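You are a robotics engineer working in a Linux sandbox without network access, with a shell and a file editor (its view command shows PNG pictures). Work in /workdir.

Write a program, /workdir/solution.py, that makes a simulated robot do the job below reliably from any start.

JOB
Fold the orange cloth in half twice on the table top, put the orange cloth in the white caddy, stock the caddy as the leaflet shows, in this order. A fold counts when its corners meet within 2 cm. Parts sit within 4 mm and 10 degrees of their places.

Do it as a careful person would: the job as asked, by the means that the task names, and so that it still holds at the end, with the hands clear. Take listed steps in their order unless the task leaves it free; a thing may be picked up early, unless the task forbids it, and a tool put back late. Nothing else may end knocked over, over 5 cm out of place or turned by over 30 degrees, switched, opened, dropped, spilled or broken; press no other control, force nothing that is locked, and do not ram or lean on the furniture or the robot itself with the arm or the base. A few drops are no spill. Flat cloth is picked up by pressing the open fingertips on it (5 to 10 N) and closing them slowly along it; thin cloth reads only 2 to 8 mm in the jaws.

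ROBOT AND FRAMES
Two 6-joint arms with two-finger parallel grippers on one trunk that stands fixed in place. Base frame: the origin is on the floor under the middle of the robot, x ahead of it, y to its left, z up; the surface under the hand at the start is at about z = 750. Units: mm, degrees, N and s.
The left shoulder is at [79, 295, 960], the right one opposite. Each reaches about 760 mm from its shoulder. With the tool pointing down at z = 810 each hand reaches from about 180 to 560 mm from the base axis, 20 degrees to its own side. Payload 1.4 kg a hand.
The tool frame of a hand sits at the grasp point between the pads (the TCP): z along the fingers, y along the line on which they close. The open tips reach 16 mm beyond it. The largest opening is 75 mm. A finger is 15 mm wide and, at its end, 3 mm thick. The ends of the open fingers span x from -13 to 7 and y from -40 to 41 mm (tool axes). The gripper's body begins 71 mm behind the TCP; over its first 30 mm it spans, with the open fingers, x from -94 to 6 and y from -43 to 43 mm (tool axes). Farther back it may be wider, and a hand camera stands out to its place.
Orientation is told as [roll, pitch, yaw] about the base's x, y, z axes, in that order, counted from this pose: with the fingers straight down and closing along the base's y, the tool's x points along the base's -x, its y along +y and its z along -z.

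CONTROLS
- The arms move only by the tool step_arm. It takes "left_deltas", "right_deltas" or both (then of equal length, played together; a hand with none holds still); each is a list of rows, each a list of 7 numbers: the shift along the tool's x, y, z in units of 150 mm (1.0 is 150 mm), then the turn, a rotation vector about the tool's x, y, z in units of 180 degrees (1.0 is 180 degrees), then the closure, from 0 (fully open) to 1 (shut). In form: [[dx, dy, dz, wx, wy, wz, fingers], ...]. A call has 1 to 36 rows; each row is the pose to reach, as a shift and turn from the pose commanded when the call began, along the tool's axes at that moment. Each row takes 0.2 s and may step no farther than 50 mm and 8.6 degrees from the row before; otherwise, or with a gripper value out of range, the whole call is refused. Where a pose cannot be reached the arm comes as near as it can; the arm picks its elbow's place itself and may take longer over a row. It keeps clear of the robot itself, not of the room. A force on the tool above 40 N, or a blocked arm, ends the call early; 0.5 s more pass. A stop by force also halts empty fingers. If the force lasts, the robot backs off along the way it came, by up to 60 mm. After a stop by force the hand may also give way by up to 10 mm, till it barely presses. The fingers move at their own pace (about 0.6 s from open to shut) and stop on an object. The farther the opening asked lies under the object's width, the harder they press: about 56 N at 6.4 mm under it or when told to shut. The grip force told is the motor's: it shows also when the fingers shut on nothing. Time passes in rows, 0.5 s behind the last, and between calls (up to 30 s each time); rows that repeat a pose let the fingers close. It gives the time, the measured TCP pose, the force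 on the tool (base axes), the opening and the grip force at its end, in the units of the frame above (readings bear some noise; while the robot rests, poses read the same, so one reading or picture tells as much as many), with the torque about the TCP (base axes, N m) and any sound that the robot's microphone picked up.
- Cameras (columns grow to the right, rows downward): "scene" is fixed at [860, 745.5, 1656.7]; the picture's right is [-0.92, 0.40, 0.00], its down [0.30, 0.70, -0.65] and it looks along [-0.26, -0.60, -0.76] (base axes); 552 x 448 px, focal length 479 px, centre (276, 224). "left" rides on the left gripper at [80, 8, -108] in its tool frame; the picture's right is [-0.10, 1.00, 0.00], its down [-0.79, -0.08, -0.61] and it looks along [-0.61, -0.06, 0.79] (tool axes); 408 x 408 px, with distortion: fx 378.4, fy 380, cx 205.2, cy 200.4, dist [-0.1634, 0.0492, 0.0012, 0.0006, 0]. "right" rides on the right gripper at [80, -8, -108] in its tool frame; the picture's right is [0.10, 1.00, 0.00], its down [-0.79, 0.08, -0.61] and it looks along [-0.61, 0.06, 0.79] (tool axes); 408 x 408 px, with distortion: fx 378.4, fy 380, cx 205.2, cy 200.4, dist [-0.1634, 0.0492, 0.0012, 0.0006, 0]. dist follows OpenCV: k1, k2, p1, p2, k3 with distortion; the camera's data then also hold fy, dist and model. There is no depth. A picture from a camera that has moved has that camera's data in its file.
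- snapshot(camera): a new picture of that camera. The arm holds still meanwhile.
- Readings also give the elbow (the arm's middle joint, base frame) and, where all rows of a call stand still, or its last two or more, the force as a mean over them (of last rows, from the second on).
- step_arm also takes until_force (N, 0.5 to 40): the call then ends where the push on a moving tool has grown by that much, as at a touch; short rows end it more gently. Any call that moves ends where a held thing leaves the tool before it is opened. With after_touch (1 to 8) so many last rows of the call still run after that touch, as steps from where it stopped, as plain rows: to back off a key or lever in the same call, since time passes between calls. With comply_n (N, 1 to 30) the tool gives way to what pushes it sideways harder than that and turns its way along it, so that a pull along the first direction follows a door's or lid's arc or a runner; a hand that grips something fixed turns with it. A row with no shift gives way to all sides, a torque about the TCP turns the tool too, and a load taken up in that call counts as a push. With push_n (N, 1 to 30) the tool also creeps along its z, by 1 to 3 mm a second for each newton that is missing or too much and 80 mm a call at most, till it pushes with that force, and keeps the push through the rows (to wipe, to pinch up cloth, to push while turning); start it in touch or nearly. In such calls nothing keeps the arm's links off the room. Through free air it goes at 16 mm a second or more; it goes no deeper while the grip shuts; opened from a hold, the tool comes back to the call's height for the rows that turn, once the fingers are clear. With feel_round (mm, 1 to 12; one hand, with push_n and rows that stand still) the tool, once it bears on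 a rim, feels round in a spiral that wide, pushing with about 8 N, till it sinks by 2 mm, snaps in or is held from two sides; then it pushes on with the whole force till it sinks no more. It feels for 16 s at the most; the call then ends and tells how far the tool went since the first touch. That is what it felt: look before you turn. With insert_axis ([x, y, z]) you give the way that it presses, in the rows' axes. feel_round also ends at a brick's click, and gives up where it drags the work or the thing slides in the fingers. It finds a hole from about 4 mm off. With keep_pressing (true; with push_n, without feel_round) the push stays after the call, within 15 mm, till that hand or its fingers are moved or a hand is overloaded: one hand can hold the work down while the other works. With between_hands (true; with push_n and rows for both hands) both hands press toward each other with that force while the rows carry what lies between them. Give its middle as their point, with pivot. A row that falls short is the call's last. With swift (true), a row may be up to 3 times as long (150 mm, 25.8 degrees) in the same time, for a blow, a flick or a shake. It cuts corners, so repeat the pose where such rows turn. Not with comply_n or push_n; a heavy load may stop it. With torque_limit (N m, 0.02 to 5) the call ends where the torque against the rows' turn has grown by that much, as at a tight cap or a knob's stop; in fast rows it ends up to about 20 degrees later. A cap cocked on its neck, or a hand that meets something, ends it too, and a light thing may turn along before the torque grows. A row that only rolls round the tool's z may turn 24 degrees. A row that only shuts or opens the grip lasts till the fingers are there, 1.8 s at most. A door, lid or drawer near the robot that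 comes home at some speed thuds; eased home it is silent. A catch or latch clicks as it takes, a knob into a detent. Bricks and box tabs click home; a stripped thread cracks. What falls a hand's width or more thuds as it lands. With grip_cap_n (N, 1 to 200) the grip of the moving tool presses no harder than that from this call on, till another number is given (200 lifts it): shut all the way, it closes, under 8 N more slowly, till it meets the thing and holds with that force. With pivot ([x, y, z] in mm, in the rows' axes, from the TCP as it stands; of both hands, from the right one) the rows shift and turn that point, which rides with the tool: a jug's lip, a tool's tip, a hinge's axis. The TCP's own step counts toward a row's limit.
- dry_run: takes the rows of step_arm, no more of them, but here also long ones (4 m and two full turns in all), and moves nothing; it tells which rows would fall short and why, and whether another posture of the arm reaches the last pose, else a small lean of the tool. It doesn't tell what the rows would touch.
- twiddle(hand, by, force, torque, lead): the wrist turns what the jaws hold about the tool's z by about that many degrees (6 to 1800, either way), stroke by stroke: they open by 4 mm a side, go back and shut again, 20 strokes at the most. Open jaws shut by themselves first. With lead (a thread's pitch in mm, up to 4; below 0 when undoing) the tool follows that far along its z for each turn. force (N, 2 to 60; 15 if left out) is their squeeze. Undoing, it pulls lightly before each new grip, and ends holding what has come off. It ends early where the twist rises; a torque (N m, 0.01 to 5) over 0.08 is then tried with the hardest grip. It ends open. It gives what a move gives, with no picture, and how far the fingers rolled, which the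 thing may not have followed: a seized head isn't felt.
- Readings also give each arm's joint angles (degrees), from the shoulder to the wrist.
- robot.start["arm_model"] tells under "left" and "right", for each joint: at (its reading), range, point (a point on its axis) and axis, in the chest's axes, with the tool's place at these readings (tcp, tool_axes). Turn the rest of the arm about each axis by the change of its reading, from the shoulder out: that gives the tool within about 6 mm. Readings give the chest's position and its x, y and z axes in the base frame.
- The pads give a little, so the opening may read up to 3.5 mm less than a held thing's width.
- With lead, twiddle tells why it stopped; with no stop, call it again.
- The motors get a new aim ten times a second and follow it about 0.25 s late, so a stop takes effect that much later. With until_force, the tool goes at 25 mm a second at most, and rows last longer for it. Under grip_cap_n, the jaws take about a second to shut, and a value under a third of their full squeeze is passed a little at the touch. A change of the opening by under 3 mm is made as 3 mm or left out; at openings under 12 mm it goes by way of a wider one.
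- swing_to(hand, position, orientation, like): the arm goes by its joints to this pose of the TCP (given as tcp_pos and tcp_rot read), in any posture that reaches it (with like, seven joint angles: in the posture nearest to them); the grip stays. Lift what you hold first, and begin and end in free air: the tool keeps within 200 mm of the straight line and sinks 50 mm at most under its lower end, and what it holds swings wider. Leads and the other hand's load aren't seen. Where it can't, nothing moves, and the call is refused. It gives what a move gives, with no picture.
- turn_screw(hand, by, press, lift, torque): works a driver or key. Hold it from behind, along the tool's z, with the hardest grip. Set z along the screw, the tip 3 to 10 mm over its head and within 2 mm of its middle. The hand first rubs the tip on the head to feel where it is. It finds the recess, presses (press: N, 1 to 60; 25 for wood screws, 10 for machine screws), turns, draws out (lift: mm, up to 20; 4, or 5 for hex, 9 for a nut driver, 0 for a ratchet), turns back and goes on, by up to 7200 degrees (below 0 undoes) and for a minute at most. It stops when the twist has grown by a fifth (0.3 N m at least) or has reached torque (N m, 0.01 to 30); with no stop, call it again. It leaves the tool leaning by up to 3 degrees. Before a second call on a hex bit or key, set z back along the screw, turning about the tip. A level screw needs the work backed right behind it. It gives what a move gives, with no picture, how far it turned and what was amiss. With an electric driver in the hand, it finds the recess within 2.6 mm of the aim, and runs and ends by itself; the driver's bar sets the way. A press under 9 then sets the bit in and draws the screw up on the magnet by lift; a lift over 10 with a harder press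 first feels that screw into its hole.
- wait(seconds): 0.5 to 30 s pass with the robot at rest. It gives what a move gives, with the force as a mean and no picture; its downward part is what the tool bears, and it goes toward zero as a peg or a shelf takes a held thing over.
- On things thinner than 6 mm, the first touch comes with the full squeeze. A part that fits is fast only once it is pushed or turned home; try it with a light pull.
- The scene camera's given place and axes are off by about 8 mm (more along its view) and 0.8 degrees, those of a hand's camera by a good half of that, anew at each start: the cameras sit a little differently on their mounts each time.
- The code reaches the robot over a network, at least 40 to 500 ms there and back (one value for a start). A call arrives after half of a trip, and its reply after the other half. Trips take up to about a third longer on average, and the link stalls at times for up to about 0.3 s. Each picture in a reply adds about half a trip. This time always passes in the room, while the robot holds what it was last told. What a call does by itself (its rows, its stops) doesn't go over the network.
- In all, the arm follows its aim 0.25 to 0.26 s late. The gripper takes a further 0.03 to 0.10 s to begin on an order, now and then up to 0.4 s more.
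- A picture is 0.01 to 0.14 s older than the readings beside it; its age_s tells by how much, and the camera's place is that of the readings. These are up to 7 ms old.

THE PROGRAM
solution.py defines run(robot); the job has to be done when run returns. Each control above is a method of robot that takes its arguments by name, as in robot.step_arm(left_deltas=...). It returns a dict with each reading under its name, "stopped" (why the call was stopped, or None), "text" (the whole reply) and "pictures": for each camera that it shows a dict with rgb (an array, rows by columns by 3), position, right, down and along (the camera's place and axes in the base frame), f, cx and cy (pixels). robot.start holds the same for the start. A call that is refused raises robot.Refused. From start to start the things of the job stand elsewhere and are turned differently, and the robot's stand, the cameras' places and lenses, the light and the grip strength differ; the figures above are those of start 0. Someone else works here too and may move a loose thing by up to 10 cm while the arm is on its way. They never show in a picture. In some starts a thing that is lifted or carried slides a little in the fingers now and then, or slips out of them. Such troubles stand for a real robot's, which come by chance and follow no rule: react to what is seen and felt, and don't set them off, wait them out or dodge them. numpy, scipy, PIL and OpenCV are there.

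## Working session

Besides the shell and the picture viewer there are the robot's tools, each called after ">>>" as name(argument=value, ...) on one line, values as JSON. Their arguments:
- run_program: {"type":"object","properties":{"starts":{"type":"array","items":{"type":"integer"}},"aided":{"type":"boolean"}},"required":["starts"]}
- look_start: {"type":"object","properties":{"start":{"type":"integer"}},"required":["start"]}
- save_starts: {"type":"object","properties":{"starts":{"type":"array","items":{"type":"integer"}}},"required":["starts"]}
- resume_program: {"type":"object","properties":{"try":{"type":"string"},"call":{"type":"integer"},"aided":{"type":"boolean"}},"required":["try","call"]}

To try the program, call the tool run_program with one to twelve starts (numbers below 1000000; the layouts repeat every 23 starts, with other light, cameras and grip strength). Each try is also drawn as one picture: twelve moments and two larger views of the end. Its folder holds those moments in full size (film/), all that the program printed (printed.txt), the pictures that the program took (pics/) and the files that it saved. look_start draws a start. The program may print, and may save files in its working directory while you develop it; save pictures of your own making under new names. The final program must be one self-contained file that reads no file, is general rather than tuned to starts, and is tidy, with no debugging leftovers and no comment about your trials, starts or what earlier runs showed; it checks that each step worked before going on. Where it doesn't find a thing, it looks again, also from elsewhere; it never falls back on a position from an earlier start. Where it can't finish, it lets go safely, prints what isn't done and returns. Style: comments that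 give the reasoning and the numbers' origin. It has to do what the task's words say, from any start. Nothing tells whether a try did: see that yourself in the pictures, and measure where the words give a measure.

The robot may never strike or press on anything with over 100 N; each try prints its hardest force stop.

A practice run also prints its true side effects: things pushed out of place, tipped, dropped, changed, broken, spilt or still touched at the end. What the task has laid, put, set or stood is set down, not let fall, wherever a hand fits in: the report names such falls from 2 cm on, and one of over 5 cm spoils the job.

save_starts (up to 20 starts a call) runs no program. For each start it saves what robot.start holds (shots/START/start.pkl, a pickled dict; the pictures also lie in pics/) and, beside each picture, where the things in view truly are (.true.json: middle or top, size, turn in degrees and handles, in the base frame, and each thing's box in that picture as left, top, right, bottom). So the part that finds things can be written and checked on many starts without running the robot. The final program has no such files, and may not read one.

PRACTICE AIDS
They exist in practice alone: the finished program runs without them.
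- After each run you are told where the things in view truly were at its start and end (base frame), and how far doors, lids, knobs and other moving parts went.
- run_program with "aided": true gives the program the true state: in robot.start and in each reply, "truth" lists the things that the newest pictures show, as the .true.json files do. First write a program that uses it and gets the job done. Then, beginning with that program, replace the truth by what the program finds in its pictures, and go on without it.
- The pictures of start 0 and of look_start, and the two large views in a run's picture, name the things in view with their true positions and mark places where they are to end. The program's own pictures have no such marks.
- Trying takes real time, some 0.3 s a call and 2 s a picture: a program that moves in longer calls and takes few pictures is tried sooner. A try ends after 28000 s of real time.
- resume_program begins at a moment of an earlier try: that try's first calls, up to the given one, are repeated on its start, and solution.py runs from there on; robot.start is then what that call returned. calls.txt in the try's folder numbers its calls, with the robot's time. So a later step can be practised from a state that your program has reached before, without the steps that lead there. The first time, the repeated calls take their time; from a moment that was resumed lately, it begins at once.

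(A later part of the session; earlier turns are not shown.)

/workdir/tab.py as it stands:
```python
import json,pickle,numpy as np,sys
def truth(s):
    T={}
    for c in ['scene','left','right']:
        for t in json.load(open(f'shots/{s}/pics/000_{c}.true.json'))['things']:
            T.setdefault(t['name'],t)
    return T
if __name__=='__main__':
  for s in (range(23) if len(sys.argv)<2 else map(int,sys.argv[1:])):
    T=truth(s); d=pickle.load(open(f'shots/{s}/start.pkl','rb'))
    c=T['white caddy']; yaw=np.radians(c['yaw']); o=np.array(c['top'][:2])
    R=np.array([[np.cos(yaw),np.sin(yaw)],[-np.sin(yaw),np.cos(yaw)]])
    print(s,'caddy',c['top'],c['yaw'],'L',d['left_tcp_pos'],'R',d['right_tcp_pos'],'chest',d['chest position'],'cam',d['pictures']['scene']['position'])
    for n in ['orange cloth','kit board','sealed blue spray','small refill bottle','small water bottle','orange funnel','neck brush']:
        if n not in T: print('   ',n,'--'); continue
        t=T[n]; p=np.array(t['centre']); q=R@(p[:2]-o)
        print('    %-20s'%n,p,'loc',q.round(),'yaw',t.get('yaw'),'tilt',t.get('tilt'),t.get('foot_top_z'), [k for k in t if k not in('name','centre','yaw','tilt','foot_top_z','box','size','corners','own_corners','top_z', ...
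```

View /workdir/tmp/a.png

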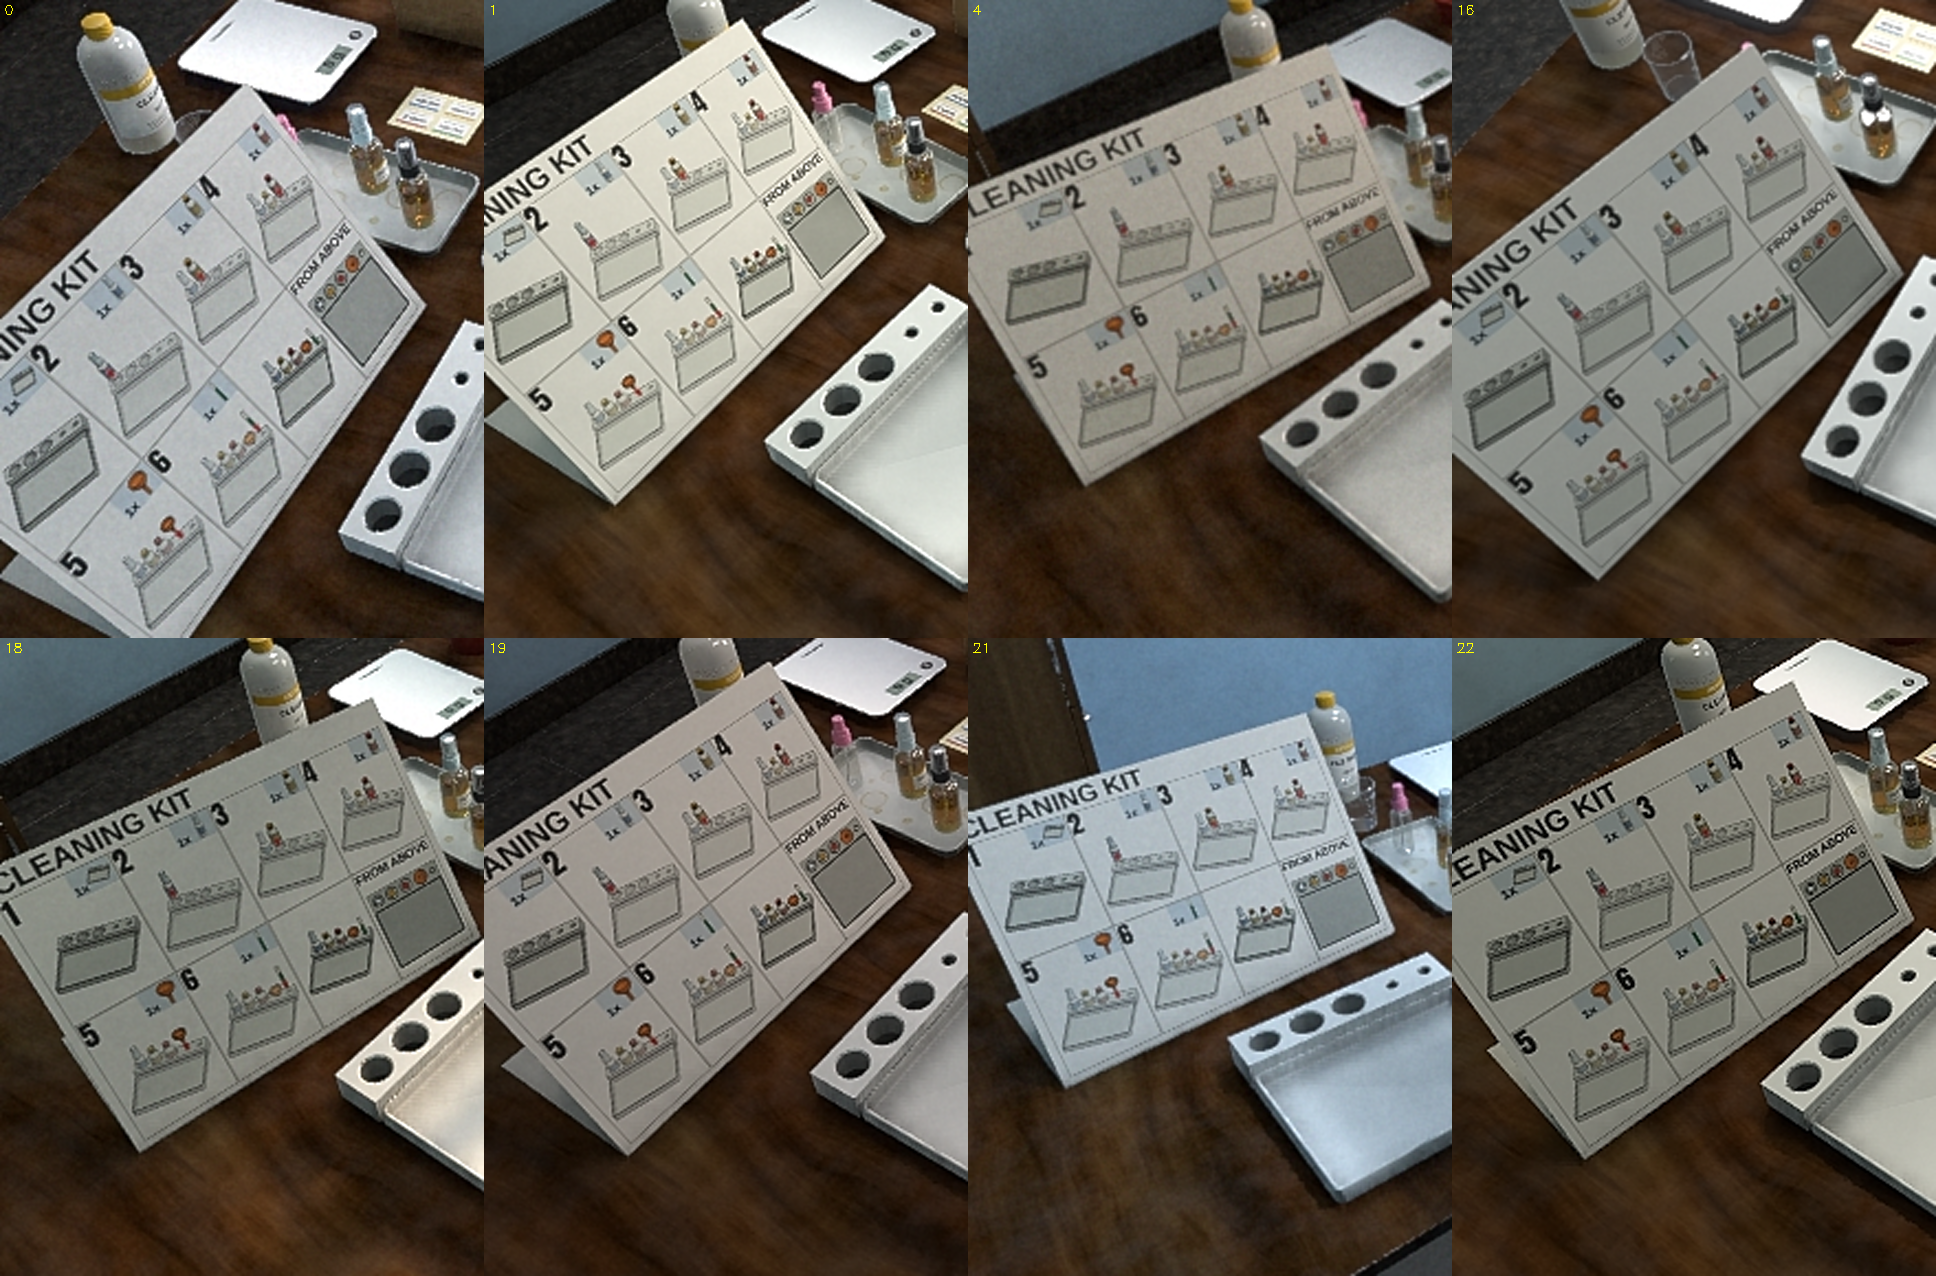

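```bash
cd /workdir; python3 - <<'E'
from tab import *
import collections
C=collections.defaultdict(list)
for s in range(23):
    T=truth(s)
    if 'white caddy' not in T: continue
    c=T['white caddy']; yaw=np.radians(c['yaw']); o=np.array(c['top'][:2])
    R=np.array([[np.cos(yaw),np.sin(yaw)],[-np.sin(yaw),np.cos(yaw)]])
    for n,t in T.items():
        p=t.get('centre',t.get('top'))
        C[n].append(list(R@(np.array(p[:2])-o))+[p[2]])
for n,v in C.items():
    v=np.array(v); print(n,len(v),v.mean(0).round(),v.std(0).round(1))
for s in (0,1,2,6,12):
    T=truth(s);c=T['white caddy']; yaw=np.radians(c['yaw']); o=np.array(c['top'][:2])
    R=np.array([[np.cos(yaw),np.sin(yaw)],[-np.sin(yaw),np.cos(yaw)]])
    print([(R@(np.array(p[:2])-o)).round().tolist() for p in T['orange cloth']['own_corners']])
print(json.load(open('shots/20/pics/000_left.true.json')))
E
```

```text
orange cloth 22 [280. -21. 754.] [10.5  9.2  0. ]
white caddy 22 [  0.   0. 754.] [0. 0. 0.]
sealed blue spray 22 [552. -44. 798.] [79.6 50.  22.2]
small refill bottle 22 [484. -63. 790.] [69.9 33.  13.9]
small water bottle 22 [517. -92. 797.] [51.8 35.2  9.2]
orange funnel 22 [473.  15. 785.] [21.7 63.1  2.9]
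neck brush 22 [559.  35. 812.] [13.8 12.4  0. ]
kit board 22 [519. -28. 769.] [11.  10.5  0. ]
wiping cloth 18 [599. 183. 760.] [0. 0. 0.]
sponge 17 [370. 167. 766.] [0.4 0.4 0. ]
label 9 [443. 322. 751.] [10.9  0.4  0. ]
small funnel 11 [245. 162. 784.] [0.4 0.3 0. ]
bottle carton lid 8 [631. 413. 878.] [0.2 0.6 0. ]
label backing card 1 [429. 347. 750.] [0. 0. 0.]
black spray button 7 [258. 282. 863.] [0. 0. 0.]
table top 10 [ 58. 287. 750.] [0.3 0.4 0. ]
sprayer 5 [258. 282. 806.] [0. 0. 0.]
bottle carton 5 [620. 412. 814.] [0.3 0.3 0. ]
[[179.0, -145.0], [427.0, -151.0], [418.0, 94.0], [202.0, 96.0]]
[[156.0, -146.0], [404.0, -156.0], [399.0, 91.0], [183.0, 95.0]]
[[148.0, -161.0], [396.0, -165.0], [385.0, 80.0], [170.0, 81.0]]
[[163.0, -163.0], [411.0, -152.0], [385.0, 92.0], [169.0, 79.0]]
[[143.0, -139.0], [391.0, -139.0], [376.0, 106.0], [161.0, 103.0]]
{'time_s': 0.0, 'things': [{'name': 'orange cloth', 'centre': [432.0, 321.0, 754.0], 'corners': [[554.0, 424.0, 753.0], [313.0, 448.0, 754.0], [306.0, 200.0, 753.0], [552.0, 209.0, 753.0]], 'top_z': 776.0, 'own_corners': [[313.0, 448.0, 754.0], [306.0, 200.0, 753.0], [552.0, 209.0, 753.0], [554.0, 424.0, 753.0]], 'lies_open': 0.98, 'box': [125, 78, 363, 264]}, {'name': 'white caddy', 'top': [463.0, 610.0, 754.0], 'size': [240.0, 186.0], 'yaw': -90.0}, {'name': 'sealed blue spray', 'centre': [426.0, 20.0, 814.0], 'size': [31.0, 31.0, 116.0], 'yaw': -103.0, 'tilt': 0, 'foot_top_z': [756.0, 871.0], 'box': [-10, 178, 22, 233]}, {'name': 'small refill bottle', 'centre': [407.0, 204.0, 771.0], 'size': [36.0, 36.0, 89.0], 'yaw': -168.0, 'tilt': 86, 'foot_top_z': [743.0, 799.0], 'box': [115, 159, 180, 192]}, {'name': 'small water bottle', 'centre': [345.0, 113.0, 800.0], 'size': [36.0, 36.0, 89.0], 'yaw': 118.0, 'tilt': 0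, 'foot_top_z': [756.0, 845.0], 'box': [17, 112, 74, 176]}, {'name': 'orange funnel', 'centre': [495.0, 113.0, 787.0], 'size': [46.0, 46.0, 62.0], 'yaw': 9.0, 'tilt': 0, 'foot_top_z': [756.0, 818.0]}, {'name': 'neck brush', 'centre': [505.0, 48.0, 812.0], 'size': [13.0, 13.0, 113.0], 'yaw': 9.0, 'tilt': 0, 'foot_top_z': [756.0, 869.0]}, {'name': 'kit board', 'centre': [435.0, 75.0, 769.0], 'size': [120.0, 200.0, 38.0], 'yaw': -81.0, 'tilt': 0, 'foot_top_z': [750.0, 788.0], 'box': [-10, 108, 121, 246]}]}
```

>>> look_start(start=20)

```text
time_s: 0.0
left_tcp_pos: [249.8, 302.7, 1027.3]
left_tcp_rot: [-0.5, -0.3, -0.9]
left_wrist_force: [-0.3, -0.2, 0.0]
left_wrist_torque: [0.01, -0.03, 0.03]
left_finger_gap: 75.0
left_gripper_force: 0.0
left_joint angles: [-0.8, -7.7, 0.0, 100.9, 86.5, 89.5, -1.8]
left_elbow: [45.1, 300.1, 1221.9]
right_tcp_pos: [316.5, -347.7, 970.7]
right_tcp_rot: [-0.5, 1.0, -0.5]
right_wrist_force: [-0.1, 0.3, 0.7]
right_wrist_torque: [0.01, -0.02, -0.01]
right_finger_gap: 75.0
right_gripper_force: 0.0
right_joint angles: [-8.8, 7.8, 0.0, 98.5, 74.6, 90.6, -8.3]
right_elbow: [114.9, -308.8, 1221.9]
chest position: [0.1, -0.0, 960.0]
chest axes: [[1.0, 0.0, 0.0], [0.0, 1.0, 0.0], [0.0, 0.0, 1.0]]
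pictures: runs/003_start20/pics/000_scene.png, runs/003_start20/pics/000_right.png, runs/003_start20/pics/000_left.png
```

```bash
cd /workdir; mkdir -p src exp; cat > exp/base0.py <<'E'
import numpy as np, pickle, time
from scipy.spatial.transform import Rotation as Rot
R0=np.diag([-1.,1,-1])
def rpy2R(r): return Rot.from_euler('xyz',r,degrees=True).as_matrix()@R0
def R2rpy(R): return Rot.from_matrix(R@R0).as_euler('xyz',degrees=True)
def tool(az,tilt,roll=0):
    return Rot.from_euler('z',az,degrees=True).as_matrix()@Rot.from_euler('y',-tilt,degrees=True).as_matrix()@Rot.from_euler('z',roll,degrees=True).as_matrix()@R0
class Arm:
    def __init__(s,robot,side):
        s.robot=robot; s.side=side; s.take(robot.start); s.cp=s.p.copy(); s.cR=s.R.copy(); s.g=0.
    def take(s,r):
        s.r=r; s.p=np.array(r[s.side+'_tcp_pos'],float); s.R=rpy2R(r[s.side+'_tcp_rot']); s.f=np.array(r[s.side+'_wrist_force']); s.gap=r[s.side+'_finger_gap']; s.q=r[s.side+'_joint angles']
    def go(s,p=None,R=None,g=None,v=30,hold=0,**kw):
        p=s.cp if p is None else np.array(p,float); R=s.cR if R is None else R
        if g is not None: s.g=g
        d=s.cR.T@(p-s.cp); w=Rot.from_matrix(s.cR.T@R).as_rotvec()
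        n=int(max(1,np.ceil(np.linalg.norm(d)/v),np.ceil(np.degrees(np.linalg.norm(w))/7)))
        rows=[[*(d*k/n/150),*(w*k/n/np.pi),s.g] for k in range(1,n+1)]
        rows+= [rows[-1]]*hold
        r=s.robot.step_arm(**{s.side+'_deltas':[[float(x) for x in r] for r in rows]},**kw)
        s.take(r); s.cp=p; s.cR=R
        print('go',s.side,p.round(1),'err',(s.p-p).round(1),'rot',np.degrees(Rot.from_matrix(s.R@R.T).as_rotvec()).round(1),'F',s.f,'gap',s.gap,'stop',r['stopped'],'t',r['time_s'])
        return r
def show(r,names):
    for t in r.get('truth',[]):
        if t['name'] in names: print('   ',t)
E
cat > exp/e1.py <<'E'
def run(robot):
    print([m for m in dir(robot) if not m.startswith('_')])
    L=Arm(robot,'left')
    t=time.time()
    r=L.go([450,262,900],tool(0,0),1)
    print(time.time()-t)
    print(r['text']); print(r.keys(), type(r['pictures']), list(r['pictures']))
    print(time.time()-t)
    print(robot.dry_run(left_deltas=[[-1,0,0,0,0,0,0],[-3,0,0,0,0,0,0]]))
    r=L.go([610,262,850],tool(0,15))
    r=L.go([610,262,755],v=10,until_force=8)
    print(r['text']); show(r,['white caddy'])
    L.cp=L.p.copy()
    r=L.go(L.cp+[0,0,5])
    r=L.go(L.cp+[-40,0,0],v=10)
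    r=L.go(L.cp+[-40,0,0],v=10)
    r=L.go(L.cp+[-40,0,0],v=10)
    print(r['text']);show(r,['white caddy'])
    r=L.go(L.cp+[10,0,100],v=10)
    r=robot.snapshot(camera='scene'); print(r['text']);show(r,['white caddy'])
E
cat exp/base0.py exp/e1.py > solution.py
```

```text
(no output)
```

>>> run_program(starts=[0], aided=true)

```text
start 0: the program ran to its end; ended at 19 s after 10 calls; force stops 0; side effects: none; picture: runs/004_start0/film.png
truly, at the start (base frame, mm): orange cloth middle [488.0, 83.0, 754.0], its own corners [[494.0, 257.0, 754.0], [314.0, 86.0, 753.0], [494.0, -81.0, 753.0], [648.0, 70.0, 753.0]], 97% lying open; white caddy top [723.0, 281.0, 754.0], turned -135.0 degrees; sealed blue spray middle [315.0, 48.0, 814.0], turned -55.0 degrees; small refill bottle middle [352.0, -32.0, 800.0], turned -54.0 degrees; small water bottle middle [290.0, -35.0, 800.0], turned -44.0 degrees; orange funnel middle [390.0, -91.0, 787.0], turned -54.0 degrees; neck brush middle [336.0, -130.0, 812.0], turned -54.0 degrees; kit board middle [329.0, -55.0, 769.0], turned -144.0 degrees; wiping cloth middle [429.0, -272.0, 760.0], its own corners [[439.0, -219.0, 753.0], [548.0, -248.0, 753.0], [481.0, -316.0, 760.0], [297.0, -264.0, 767.0]], 65% lying open; sponge middle [580.0, -99.0, 766.0]; label middle [635.0, -262.0, 751.0], turned -45.0 degrees; small funnel middle [665.0, -7.0, 784.0], turned -45.0 degrees; label middle [659.0, -238.0, 751.0], turned -45.0 degrees; bottle carton lid middle [569.0, -457.0, 878.0], turned to -0.0 degrees (shut 0.0, open 150.0); label backing card middle [665.0, -268.0, 750.0], turned -45.0 degrees; black spray button middle [740.0, -101.0, 863.0], slid to -0.0 (shut 0.0, open 6.0)
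truly, at the end (base frame, mm): orange cloth middle [488.0, 83.0, 754.0], its own corners [[494.0, 257.0, 754.0], [314.0, 86.0, 753.0], [494.0, -81.0, 753.0], [648.0, 70.0, 753.0]], 97% lying open; white caddy top [723.0, 281.0, 754.0], turned -135.0 degrees; sealed blue spray middle [315.0, 48.0, 814.0], turned -55.0 degrees; small refill bottle middle [352.0, -32.0, 800.0], turned -54.0 degrees; small water bottle middle [290.0, -35.0, 800.0], turned -44.0 degrees; orange funnel middle [390.0, -91.0, 787.0], turned -54.0 degrees; neck brush middle [336.0, -130.0, 812.0], turned -54.0 degrees; kit board middle [329.0, -55.0, 769.0], turned -144.0 degrees; wiping cloth middle [429.0, -272.0, 760.0], its own corners [[439.0, -219.0, 753.0], [548.0, -248.0, 753.0], [481.0, -316.0, 760.0], [297.0, -264.0, 767.0]], 65% lying open; white caddy middle [743.0, 261.0, 768.0], turned -135.0 degrees; sponge middle [580.0, -99.0, 766.0]; small funnel middle [665.0, -7.0, 784.0], turned -45.0 degrees; label middle [635.0, -262.0, 751.0], turned -45.0 degrees; label middle [659.0, -238.0, 751.0], turned -45.0 degrees; bottle carton lid middle [569.0, -457.0, 878.0], turned to -0.0 degrees (shut 0.0, open 150.0); label backing card middle [665.0, -268.0, 750.0], turned -45.0 degrees
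truly, parts that move: bottle carton lid turns from 0 (shut) to 150 (open) degrees: -0 at the start, -0 to -0 on the way, -0 at the end; black spray button slides from 0 (shut) to 6 (open) mm: -0 at the start, -0 to -0 on the way, -0 at the end
ce: 0.0
right_joint angles: [32.0, 16.6, 0.0, 87.0, 76.0, 90.2, 31.2]
right_elbow: [141.0, -249.1, 1213.0]
left joints allow a turn about the tool's z of: [120.0, -110.0]
chest position: [0.1, 0.1, 959.8]
chest axes: [[1.0, 0.0, 0.0], [0.0, 1.0, 0.0], [0.0, 0.0, 1.0]]
stopped in row 10 (left hand): the force on the tool changed by as much as was asked; the commanded pose now lies on the row's line, as far along as the tool got
    {'name': 'white caddy', 'top': [723.0, 281.0, 754.0], 'size': [240.0, 186.0], 'yaw': -135.0}
    {'name': 'white caddy', 'centre': [743.0, 261.0, 768.0], 'size': [250.0, 252.0, 36.0], 'yaw': -135.0, 'tilt': 0, 'foot_top_z': [750.0, 786.0]}
go left [574.3 259.6 797.1] err [-0.7  0.1 -2.1] rot [-0.3  3.8  0.2] F [-3.7  0.4 -0.3] gap 0.0 stop None t 10.4
go left [534.3 259.6 797.1] err [ -5.5   2.  -10.9] rot [-0.1  6.2  0.1] F [ 3.4  0.1 -0.5] gap 0.0 stop None t 12.1
go left [494.3 259.6 797.1] err [-5.   3.4 -5.8] rot [-0.1  6.3 -0. ] F [ 2.1 -0.1 -0.4] gap 0.0 stop None t 13.8
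go left [454.3 259.6 797.1] err [-3.2  2.4 -1.2] rot [-0.2  6.1 -0.1] F [ 2.9 -0.3 -0.5] gap 0.0 stop None t 15.4
time_s: 15.4
left_tcp_pos: [451.1, 262.0, 795.9]
left_tcp_rot: [-0.2, -8.9, -0.1]
left_wrist_force: [2.9, -0.3, -0.5]
left_wrist_torque: [-0.02, 0.02, -0.03]
left_finger_gap: 0.0
left_gripper_force: 41.7
left_joint angles: [5.2, 37.8, 0.0, 96.6, 36.7, 90.6, 5.1]
left_elbow: [241.1, 283.2, 1169.0]
right_tcp_pos: [312.5, -116.0, 973.0]
right_tcp_rot: [0.0, -0.4, 0.8]
right_wrist_force: [-0.2, -0.8, -0.5]
right_wrist_torque: [-0.02, 0.0, -0.04]
right_finger_gap: 75.0
right_gripper_force: 0.1
right_joint angles: [32.0, 16.6, 0.0, 87.0, 76.0, 90.2, 31.2]
right_elbow: [141.0, -249.1, 1213.0]
left joints allow a turn about the tool's z of: [130.0, -110.0]
chest position: [0.1, 0.1, 959.8]
chest axes: [[1.0, 0.0, 0.0], [0.0, 1.0, 0.0], [0.0, 0.0, 1.0]]
    {'name': 'white caddy', 'top': [723.0, 281.0, 754.0], 'size': [240.0, 186.0], 'yaw': -135.0}
    {'name': 'white caddy', 'centre': [743.0, 261.0, 768.0], 'size': [250.0, 252.0, 36.0], 'yaw': -135.0, 'tilt': 0, 'foot_top_z': [750.0, 786.0]}
go left [464.3 259.6 897.1] err [  5.6   0.4 -10.8] rot [-0.3  5.3 -0.1] F [-0.4 -0.2 -1.5] gap 0.0 stop None t 18.4
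taken
    {'name': 'white caddy', 'top': [723.0, 281.0, 754.0], 'size': [240.0, 186.0], 'yaw': -135.0}
    {'name': 'white caddy', 'centre': [743.0, 261.0, 768.0], 'size': [250.0, 252.0, 36.0], 'yaw': -135.0, 'tilt': 0, 'foot_top_z': [750.0, 786.0]}
```

```bash
cd /workdir; ls runs/004_start0 runs/004_start0/*/; head -60 runs/004_start0/printed.txt | grep -v '^right\|^chest'; cat runs/004_start0/calls.txt | cut -c1-200
```

```text
runs/004_start0:
calls.txt
film
film.png
pics
printed.txt
solution.py

runs/004_start0/film/:
00_0s.png
01_0s.png
02_9s.png
03_9s.png
04_9s.png
05_15s.png
06_15s.png
07_19s.png
08_19s.png
09_19s.png
10_19s.png
11_19s.png

runs/004_start0/pics/:
000_left.json
000_left.png
000_right.json
000_right.png
000_scene.json
000_scene.png
012_scene.json
012_scene.png
['Refused', 'start']
go left [450. 262. 900.] err [-1.7 -0.9  1.6] rot [ 0.5 -0.6  0.7] F [-2.4  0.1 -0.6] gap 0.0 stop None t 1.7
2.8402140140533447
time_s: 1.7
left_tcp_pos: [448.3, 261.1, 901.6]
left_tcp_rot: [0.5, -0.6, 0.7]
left_wrist_force: [-2.4, 0.1, -0.6]
left_wrist_torque: [0.01, 0.03, 0.06]
left_finger_gap: 0.0
left_gripper_force: 42.3
left_joint angles: [5.3, 37.6, 0.0, 72.3, 69.6, 90.6, 6.0]
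left_elbow: [239.9, 283.1, 1169.0]
left joints allow a turn about the tool's z of: [120.0, -110.0]
dict_keys(['stopped', 'text', 'time_s', 'left_tcp_pos', 'left_tcp_rot', 'left_wrist_force', 'left_wrist_torque', 'left_finger_gap', 'left_gripper_force', 'left_joint angles', 'left_elbow', 'right_tcp_pos', 'right_tcp_rot', 'right_wrist_force', 'right_wrist_torque', 'right_finger_gap', 'right_gripper_force', 'right_joint angles', 'right_elbow', "left joints allow a turn about the tool's z of", 'chest position', 'chest axes', 'truth', 'pictures']) <class 'dict'> []
2.8402457237243652
{'stopped': None, 'text': 'left hand would fall short: row 1, 2 (row 1: joint 4 at its end (1 is at the shoulder); short by 87.0 mm and 0.0 degrees; no clear posture reaches the last pose from here)', 'left hand would fall short': 'row 1, 2 (row 1: joint 4 at its end (1 is at the shoulder); short by 87.0 mm and 0.0 degrees; no clear posture reaches the last pose from here)', 'truth': [{'name': 'orange cloth', 'centre': [488.0, 83.0, 754.0], 'corners': [[648.0, 70.0, 753.0], [494.0, 257.0, 754.0], [314.0, 86.0, 753.0], [494.0, -81.0, 753.0]], 'top_z': 776.0, 'own_corners': [[494.0, 257.0, 754.0], [314.0, 86.0, 753.0], [494.0, -81.0, 753.0], [648.0, 70.0, 753.0]], 'lies_open': 0.97}, {'name': 'white caddy', 'top': [723.0, 281.0, 754.0], 'size': [240.0, 186.0], 'yaw': -135.0}, {'name': 'sealed blue spray', 'centre': [315.0, 48.0, 814.0], 'size': [31.0, 31.0, 116.0], 'yaw': -55.0, 'tilt': 0, 'foot_top_z': [756.0, 871.0]}, {'name': 'small refill bottle', 'centre': [352.0, -32.0, 800.0], 'size': [36.0, 36.0, 89.0], 'yaw': -54.0, 'tilt': 0, 'foot_top_z': [756.0, 845.0]}, {'name': 'small water bottle', 'centre': [290.0, -35.0, 800.0], 'size': [36.0, 36.0, 89.0], 'yaw': -44.0, 'tilt': 0, 'foot_top_z': [756.0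, 845.0]}, {'name': 'orange funnel', 'centre': [390.0, -91.0, 787.0], 'size': [46.0, 46.0, 62.0], 'yaw': -54.0, 'tilt': 0, 'foot_top_z': [756.0, 818.0]}, {'name': 'neck brush', 'centre': [336.0, -130.0, 812.0], 'size': [13.0, 13.0, 113.0], 'yaw': -54.0, 'tilt': 0, 'foot_top_z': [756.0, 869.0]}, {'name': 'kit board', 'centre': [329.0, -55.0, 769.0], 'size': [120.0, 200.0, 38.0], 'yaw': -144.0, 'tilt': 0, 'foot_top_z': [750.0, 788.0]}, {'name': 'wiping cloth', 'centre': [429.0, -272.0, 760.0], 'corners': [[548.0, -248.0, 753.0], [422.0, -191.0, 763.0], [297.0, -264.0, 767.0], [470.0, -364.0, 763.0]], 'top_z': 785.0, 'own_corners': [[439.0, -219.0, 753.0], [548.0, -248.0, 753.0], [481.0, -316.0, 760.0], [297.0, -264.0, 767.0]], 'lies_open': 0.65}, {'name': 'sponge', 'centre': [580.0, -99.0, 766.0], 'corners': [[601.0, -49.0, 753.0], [526.0, -98.0, 753.0], [559.0, -148.0, 753.0], [634.0, -99.0, 779.0]], 'top_z': 782.0}, {'name': 'white caddy', 'centre': [743.0, 261.0, 768.0], 'size': [250.0, 252.0, 36.0], 'yaw': -135.0, 'tilt': 0, 'foot_top_z': [750.0, 786.0]}, {'name': 'small funnel', 'centre': [665.0, -7.0, 784.0], 'size': [60.0, 60.0, 68.0], 'yaw': -45.0, 'tilt': 180, 'foot_top_z': [750.0, 817.0]}, {'name': 'label', 'centre': [635.0, -262.0, 751.0], 'size': [42.0, 26.0, 0.0], 'yaw': -45.0, 'tilt': 0, 'foot_top_z': [751.0, 751.0]}, {'name': 'label', 'centre': [659.0, -238.0, 751.0], 'size': [42.0, 26.0, 0.0], 'yaw': -45.0, 'tilt': 0, 'foot_top_z': [751.0, 751.0]}, {'name': 'bottle carton lid', 'centre': [569.0, -457.0, 878.0], 'handles': [[539.0, -487.0, 866.0]], 'moves': 'turns', 'axis': [-0.71, 0.71, 0.0], 'pivot': [611.0, -414.0, 878.0], 'now': -0.0, 'shut_open': [0.0, 150.0]}, {'name': 'label backing card', 'centre': [665.0, -268.0, 750.0], 'size': [110.0, 75.0, 1.0],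 'yaw': -45.0, 'tilt': 0, 'foot_top_z': [750.0, 751.0]}], 'pictures': {}}
go left [610. 262. 850.] err [-19.4  -3.5  19.2] rot [-0.6 -0.   0.2] F [-1.5  0.1  0.9] gap 0.0 stop None t 4.4
go left [610. 262. 755.] err [-35.7  -2.4  37.1] rot [-0.3  3.6  0.2] F [-3.  -0.5 -0.1] gap 0.0 stop stopped in row 10 (left hand): the force on the tool changed by as much as was asked; the commanded pose now lies on the row's line, as far along as the tool got t 9.1
time_s: 9.1
left_tcp_pos: [574.3, 259.6, 792.1]
left_tcp_rot: [-0.3, -11.4, 0.3]
left_wrist_force: [-3.0, -0.5, -0.1]
left_wrist_torque: [-0.01, -0.03, 0.02]
left_finger_gap: 0.0
left_gripper_force: 41.5
left_joint angles: [4.3, 65.9, 0.0, 44.9, 57.8, 90.6, 4.5]
left_elbow: [320.1, 280.1, 1067.9]
left joints allow a turn about the tool's z of: [120.0, -110.0]
stopped in row 10 (left hand): the force on the tool changed by as much as was asked; the commanded pose now lies on the row's line, as far along as the tool got
    {'name': 'white caddy', 'top': [723.0, 281.0, 754.0], 'size': [240.0, 186.0], 'yaw': -135.0}
    {'name': 'white caddy', 'centre': [743.0, 261.0, 768.0], 'size': [250.0, 252.0, 36.0], 'yaw': -135.0, 'tilt': 0, 'foot_top_z': [750.0, 786.0]}
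go left [574.3 259.6 797.1] err [-0.7  0.1 -2.1] rot [-0.3  3.8  0.2] F [-3.7  0.4 -0.3] gap 0.0 stop None t 10.4
go left [534.3 259.6 797.1] err [ -5.5   2.  -10.9] rot [-0.1  6.2  0.1] F [ 3.4  0.1 -0.5] gap 0.0 stop None t 12.1
go left [494.3 259.6 797.1] err [-5.   3.4 -5.8] rot [-0.1  6.3 -0. ] F [ 2.1 -0.1 -0.4] gap 0.0 stop None t 13.8
go left [454.3 259.6 797.1] err [-3.2  2.4 -1.2] rot [-0.2  6.1 -0.1] F [ 2.9 -0.3 -0.5] gap 0.0 stop None t 15.4
time_s: 15.4
left_tcp_pos: [451.1, 262.0, 795.9]
left_tcp_rot: [-0.2, -8.9, -0.1]
left_wrist_force: [2.9, -0.3, -0.5]
left_wrist_torque: [-0.02, 0.02, -0.03]
1 1.7 s step_arm
2 2.1 s dry_run
3 4.4 s step_arm
4 9.1 s step_arm
5 10.4 s step_arm
6 12.1 s step_arm
7 13.8 s step_arm
8 15.4 s step_arm
9 18.4 s step_arm
10 18.8 s snapshot
```

View /workdir/runs/004_start0/film.png

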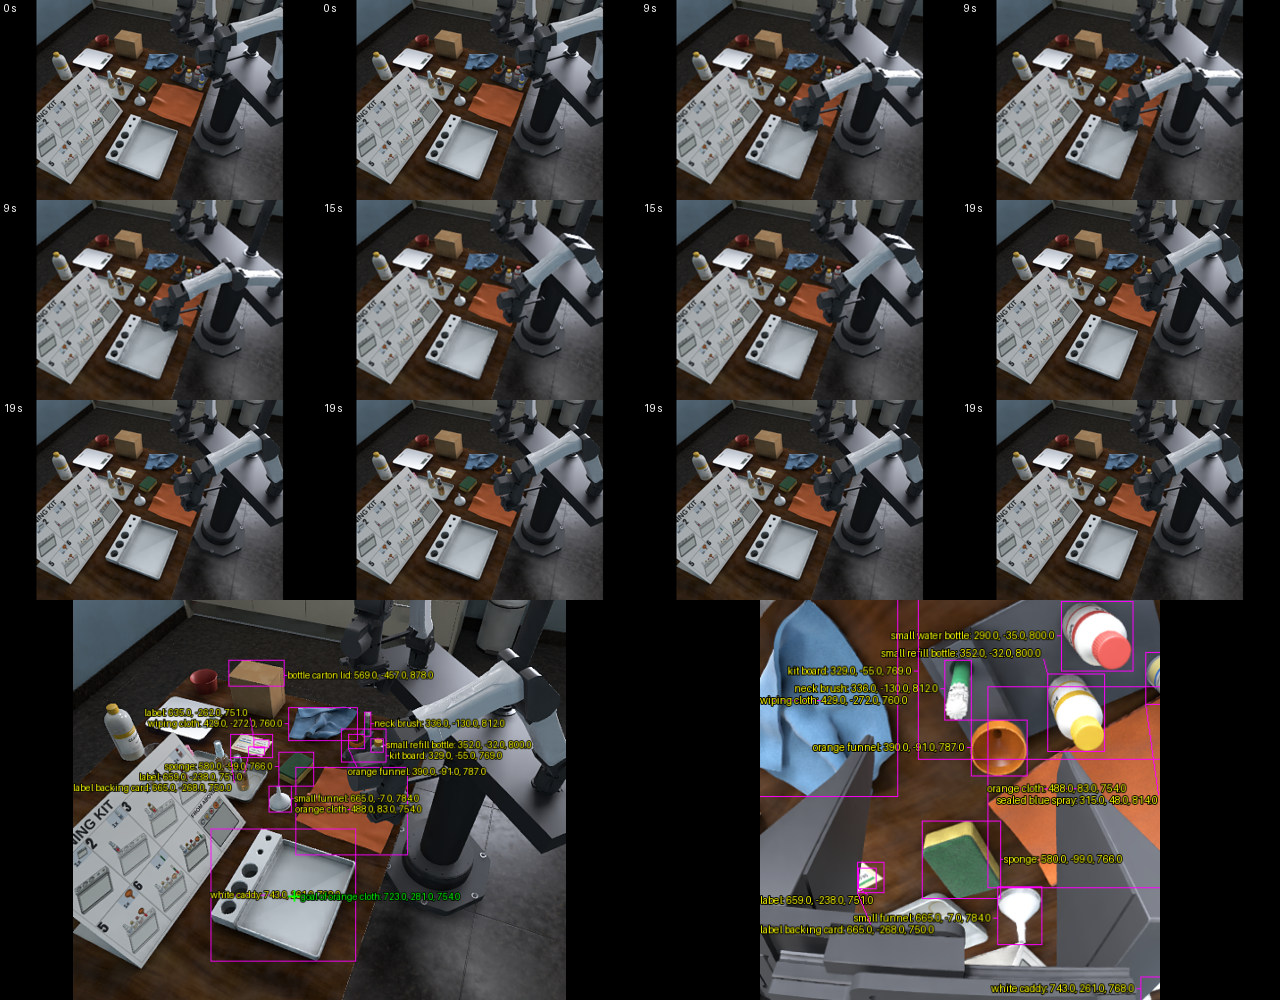

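```bash
cd /workdir; python3 - <<'E'
import pickle,numpy as np,json
np.set_printoptions(suppress=True,precision=2,linewidth=160)
for s in (0,5,20):
  m=pickle.load(open(f'shots/{s}/start.pkl','rb'))['arm_model']
  for side in m:
    a=m[side];P=np.array(a['point']);A=np.array(a['axis']);q=a['at'];T=np.array(a['tool_axes']).T;t=np.array(a['tcp'])
    # wrist point
    M=np.c_[A[5],-A[6]];x=np.linalg.lstsq(M,P[6]-P[5],rcond=None)[0];W=P[5]+x[0]*A[5]
    n=A[1];rad=np.cross(n,[0,0,1])
    f=lambda p:np.array([rad@(p-P[0]),n@(p-P[0]),p[2]])
    ang=lambda d:np.degrees(np.arctan2(d[0],d[2]))
    d1,d2,d3=f(P[3])-f(P[1]),f(P[4])-f(P[3]),f(W)-f(P[4])
    print(side,'W in tool',T.T@(W-t),'J2',f(P[1]),'L',[np.linalg.norm(d).round(1) for d in(d1,d2,d3)],'off',np.array([ang(d1)-q[1],ang(d2)-q[1]-q[3],(ang(d3)-q[1]-q[3]-q[4]+180)%360-180]),'lat',f(W)[1].round(1),'az',np.degrees(np.arctan2(rad[1],rad[0])).round(2),q,'z',np.array([rad@T[:,2],n@T[:,2]]),'y',np.array([rad@T[:,1],n@T[:,1]]))
for t in json.load(open('shots/7/pics/000_scene.true.json'))['things']:
    if t['name'] in('table top','white caddy'):print(t)
E
python3 - <<'E'
import sys; sys.path.insert(0,'/workdir')
import os; os.chdir('/workdir')
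from tab import *
for s in range(23):
    T=truth(s)
    if 'table top' in T: print(s,T['table top'],T.get('white caddy'));break
E
```

```text
left W in tool [ -43.98    0.04 -166.25] J2 [19.96 -0.    0.  ] L [np.float64(264.0), np.float64(252.2), np.float64(74.0)] off [  0.   -13.77  -0.05] lat -0.0 az -14.79 [14.79, 11.02, 0.0, 94.0, 74.52, 90.45, 14.35] z [0.01 0.01] y [-0.25  0.97]
right W in tool [ -43.95    0.04 -166.36] J2 [20.03 -0.01  0.  ] L [np.float64(263.9), np.float64(252.3), np.float64(74.0)] off [ -0.01 -13.77   0.02] lat 0.0 az 31.97 [31.97, 16.64, 0.0, 87.02, 76.05, 90.16, 31.19] z [ 0. -0.] y [0.52 0.86]
left W in tool [ -43.98    0.05 -166.34] J2 [19.95  0.01  0.  ] L [np.float64(264.0), np.float64(252.2), np.float64(74.0)] off [  0.01 -13.77   0.02] lat 0.0 az -12.19 [12.19, 8.48, 0.0, 86.0, 85.41, 89.43, 11.85] z [ 0.   -0.01] y [-0.21  0.98]
right W in tool [ -43.99    0.09 -166.3 ] J2 [19.95  0.04  0.  ] L [np.float64(264.0), np.float64(252.2), np.float64(73.9)] off [  0.01 -13.75   0.02] lat 0.0 az -25.65 [-25.65, 6.38, 0.0, 92.73, 80.83, 90.26, -25.34] z [ 0. -0.] y [-0.43  0.9 ]
left W in tool [ -44.05   -0.06 -166.33] J2 [20.  0.  0.] L [np.float64(264.0), np.float64(252.3), np.float64(73.9)] off [ -0.01 -13.75   0.01] lat -0.0 az 0.85 [-0.85, -7.7, 0.0, 100.92, 86.46, 89.48, -1.79] z [ 0.01 -0.01] y [0.03 1.  ]
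right W in tool [ -44.      0.03 -166.35] J2 [20.03  0.06  0.  ] L [np.float64(264.0), np.float64(252.3), np.float64(74.0)] off [ -0.01 -13.76   0.07] lat 0.0 az -8.78 [-8.77, 7.83, 0.0, 98.52, 74.58, 90.61, -8.32] z [-0.02 -0.01] y [-0.14  0.99]
{'name': 'table top', 'top': [920.0, 72.0, 750.0], 'size': [885.0, 1273.0], 'yaw': -45.0}
{'name': 'white caddy', 'top': [759.0, 316.0, 754.0], 'size': [240.0, 186.0], 'yaw': -135.0}
1 {'name': 'table top', 'top': [885.0, -34.0, 750.0], 'size': [885.0, 1273.0], 'yaw': -45.0} {'name': 'white caddy', 'top': [723.0, 210.0, 754.0], 'size': [240.0, 186.0], 'yaw': -135.0}
```

```bash
cd /workdir; cat > exp/base1.py <<'E'
import numpy as np, pickle, time, cv2
from scipy.spatial.transform import Rotation as Rot
np.set_printoptions(suppress=True,precision=1,linewidth=200)
R0=np.diag([-1.,1,-1])
def rot(axis,deg):
    c,s=np.cos(np.radians(deg)),np.sin(np.radians(deg))
    return np.array({'x':[[1,0,0],[0,c,-s],[0,s,c]],'y':[[c,0,s],[0,1,0],[-s,0,c]],'z':[[c,-s,0],[s,c,0],[0,0,1]]}[axis],float)
def rpy2R(r): return rot('z',r[2])@rot('y',r[1])@rot('x',r[0])@R0
def R2rpy(R): return Rot.from_matrix(R@R0).as_euler('xyz',degrees=True)
def tool(az,tilt=0,roll=0): return rot('z',az)@rot('y',-tilt)@rot('z',roll)@R0
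WR=np.array([-44.,0,-166.3]); L1,L2,L3=264.,252.2,74.; BEND=13.76
LIM=np.array([[-140,140],[-88,118],[2,175],[-88,88],[2,178],[-118,118]],float)
def base(side): return np.array([60.,300. if side=='left' else -300.,960.])
def fk(side,q):
    # q: azimuth, j2, j3, j4, j5, j6 (signs of the right arm)
    A=rot('z',q[0]); a1=np.radians(q[1]); a2=np.radians(q[1]+q[2]-BEND); a3=np.radians(q[1]+q[2]+q[3])
    W=base(side)+A@np.array([20+L1*np.sin(a1)+L2*np.sin(a2)+L3*np.sin(a3),0,L1*np.cos(a1)+L2*np.cos(a2)+L3*np.cos(a3)])
    R=A@rot('y',q[1]+q[2]+q[3])@rot('x',q[4]-90)@rot('z',q[5])
    return W-R@WR,R
def ik(side,p,R):
    W=p+R@WR-base(side); az=np.degrees(np.arctan2(W[1],W[0])); M=rot('z',-az)@R
    pitch=np.degrees(np.arctan2(M[0,2],M[2,2]))%360; j5=90-np.degrees(np.arcsin(np.clip(M[1,2],-1,1)))
    j6=np.degrees(np.arctan2(M[1,0],M[1,1]))
    r=np.hypot(W[0],W[1])-20-L3*np.sin(np.radians(pitch)); z=W[2]-L3*np.cos(np.radians(pitch))
    c=(r*r+z*z-L1**2-L2**2)/(2*L1*L2)
    if abs(c)>1: return None
    e=np.arccos(c); j2=np.degrees(np.arctan2(r,z)-np.arctan2(L2*np.sin(e),L1+L2*np.cos(e))); j3=np.degrees(e)+BEND
    return np.array([az,j2,j3,pitch-j2-j3,j5,j6])
def joints(side,a):
    q=np.array([a[0],a[1],a[3],a[4],a[5],a[6]],float)
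    if side=='left': q[0]*=-1; q[4]=180-q[4]; q[5]*=-1
    return q
def margin(q): return -99 if q is None else min((q-LIM[:,0]).min(),(LIM[:,1]-q).min(),q[2]-BEND-10)
E
python3 - <<'E'
exec(open('/workdir/exp/base1.py').read())
for s in (0,5,20,13):
    d=pickle.load(open(f'/workdir/shots/{s}/start.pkl','rb'))
    for side in('left','right'):
        p=np.array(d[side+'_tcp_pos']);R=rpy2R(d[side+'_tcp_rot']);q=ik(side,p,R)
        print(side,q,joints(side,d[side+'_joint angles']),fk(side,q)[0]-p, np.abs(fk(side,q)[1]-R).max().round(3))
for z in (760,830):
  for tilt in (0,15,30,45,60):
    print(z,tilt,[(lambda v:(min(v),max(v)) if v else None)([r for r in range(100,800,5) if margin(ik('left',np.array([60+r,300,z]),tool(0,tilt,roll)))>3]) for roll in (0,45,90,110)])
E
```

```text
left [-14.8  11.   94.1  74.5  89.6 -14.4] [-14.8  11.   94.   74.5  89.5 -14.3] [ 0.  0. -0.] 0.0
right [32.  16.7 86.9 76.1 90.2 31.2] [32.  16.6 87.  76.1 90.2 31.2] [-0. -0.  0.] 0.0
left [-12.1   8.5  85.9  85.4  90.6 -11.8] [-12.2   8.5  86.   85.4  90.6 -11.8] [0. 0. 0.] 0.0
right [-25.6   6.4  92.6  80.9  90.3 -25.3] [-25.7   6.4  92.7  80.8  90.3 -25.3] [-0.  0.  0.] 0.0
left [  0.9  -7.7 100.9  86.5  90.5   1.8] [  0.8  -7.7 100.9  86.5  90.5   1.8] [-0.  0.  0.] 0.0
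right [-8.7  7.9 98.4 74.6 90.6 -8.2] [-8.8  7.8 98.5 74.6 90.6 -8.3] [0. 0. 0.] 0.0
left [-2.5 -3.2 96.5 86.3 89.4 -2.4] [-2.5 -3.2 96.6 86.3 89.4 -2.4] [-0.  0.  0.] 0.0
right [-8.7  7.8 98.6 74.7 90.3 -8.3] [-8.7  7.8 98.5 74.7 90.3 -8.3] [-0.  0. -0.] 0.0
760 0 [(100, 485), (100, 495), (105, 525), (120, 540)]
760 15 [(130, 550), (140, 560), (170, 590), (185, 605)]
760 30 [(200, 610), (205, 620), (235, 650), (245, 660)]
760 45 [(260, 670), (265, 675), (280, 700), (285, 710)]
760 60 [(325, 715), (340, 720), (100, 730), (110, 735)]
830 0 [(100, 475), (100, 485), (100, 515), (100, 530)]
830 15 [(100, 535), (100, 550), (100, 580), (100, 595)]
830 30 [(100, 605), (130, 615), (190, 645), (215, 655)]
830 45 [(230, 665), (240, 675), (275, 695), (290, 710)]
830 60 [(305, 715), (310, 720), (100, 735), (330, 745)]
```

```bash
cd /workdir; cat >> exp/base1.py <<'E'
LOG=[]
class Arm:
    def __init__(s,robot,side):
        s.robot=robot; s.side=side; s.take(robot.start); s.cp=s.p.copy(); s.cR=s.R.copy(); s.g=0.
    def take(s,r):
        s.r=r; s.p=np.array(r[s.side+'_tcp_pos'],float); s.R=rpy2R(r[s.side+'_tcp_rot']); s.f=np.array(r[s.side+'_wrist_force']); s.gap=r[s.side+'_finger_gap']; s.q=joints(s.side,r[s.side+'_joint angles'])
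    def go(s,p=None,R=None,g=None,v=40,hold=0,**kw):
        p=s.cp if p is None else np.array(p,float); R=s.cR if R is None else R
        if g is not None: s.g=g
        d=s.cR.T@(p-s.cp); w=Rot.from_matrix(s.cR.T@R).as_rotvec()
        n=int(min(36-hold,max(1,np.ceil(np.linalg.norm(d)/v),np.ceil(np.degrees(np.linalg.norm(w))/7))))
        rows=[[*(d*k/n/150),*(w*k/n/np.pi),s.g] for k in range(1,n+1)]
        rows+= [rows[-1]]*hold
        r=s.robot.step_arm(**{s.side+'_deltas':[[float(x) for x in r] for r in rows]},**kw)
        s.take(r)
        if r['stopped'] and np.linalg.norm(d)>0:
            u=(p-s.cp)/np.linalg.norm(d); p=s.cp+u*(u@(s.p-s.cp))
        if 'push_n' in kw: p=p+R[:,2]*(R[:,2]@(s.p-p))
        s.cp=p; s.cR=R
        qc=ik(s.side,p,R)
        print('go',s.side[0],p,'e',(s.p-p),'r',np.degrees(Rot.from_matrix(s.R@R.T).as_rotvec()),'dq',None if qc is None else s.q-qc,'F',s.f,'gap',s.gap,'t',r['time_s'],(r['stopped'] or '')[:60], ' '.join(l for l in r['text'].split('\n') if not l.startswith(('left_','right_','chest','time_s','stopped','left joints','right joints'))))
        return r
    def snap(s,cam=None):
        r=s.robot.snapshot(camera=cam or s.side); s.take(r); LOG.append((cam or s.side,dict(r))); return r
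def show(r,names):
    for t in r.get('truth',[]):
        if t['name'] in names: print('   ',{k:v for k,v in t.items() if k not in('box','size','corners')})
def save(): pickle.dump(LOG,open('log.pkl','wb'))
def lookpose(target,az,dist,tilt=0,roll=0):
    R=tool(az,tilt,roll); d=R@np.array([-.42,0,.907]); return np.array(target)-d*dist-R@np.array([80,0,-108]),R
E
cat > exp/e2.py <<'E'
def run(robot):
    L=Arm(robot,'left'); Rr=Arm(robot,'right')
    t=time.time()
    for p,R in [([480,260,950],tool(0,10)),([560,260,900],tool(0,20)),([640,230,900],tool(-20,35)),([680,230,880],tool(-20,45)),([560,200,900],tool(0,20,-45)),([520,330,900],tool(0,10,-90)),([550,200,900],tool(0,20,60)),([600,230,1020],tool(-30,55)),([430,100,980],tool(-30,-10)),([430,100,900],tool(-30,0))]:
        print(margin(ik('left',np.array(p,float),R)))
        L.go(p,R); L.snap()
    L.go([400,250,950],tool(0,0),1); L.snap()
    print('real',time.time()-t)
    for p,R in [([280,-100,920],tool(40,0)),([240,-130,900],tool(40,20)),([310,-160,900],tool(40,20,40)),([260,-60,900],tool(40,10,-40))]:
        print(margin(ik('right',np.array(p,float),R)))
        Rr.go(p,R); Rr.snap()
    Rr.go([280,-300,970],tool(0,0))
    L.go([615,262,850],tool(0,30))
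    r=L.go([615,262,755],v=10,until_force=8)
    L.go(L.cp+[0,0,5])
    for k in range(3):
        r=L.go(L.cp+[-30,-10,0],v=10); show(r,['white caddy'])
    r=L.go(L.cp+[10,0,100],v=10)
    r=L.snap('scene');show(r,['white caddy'])
    print('real',time.time()-t)
    save()
E
cat exp/base1.py exp/e2.py > solution.py
```

```text
(no output)
```

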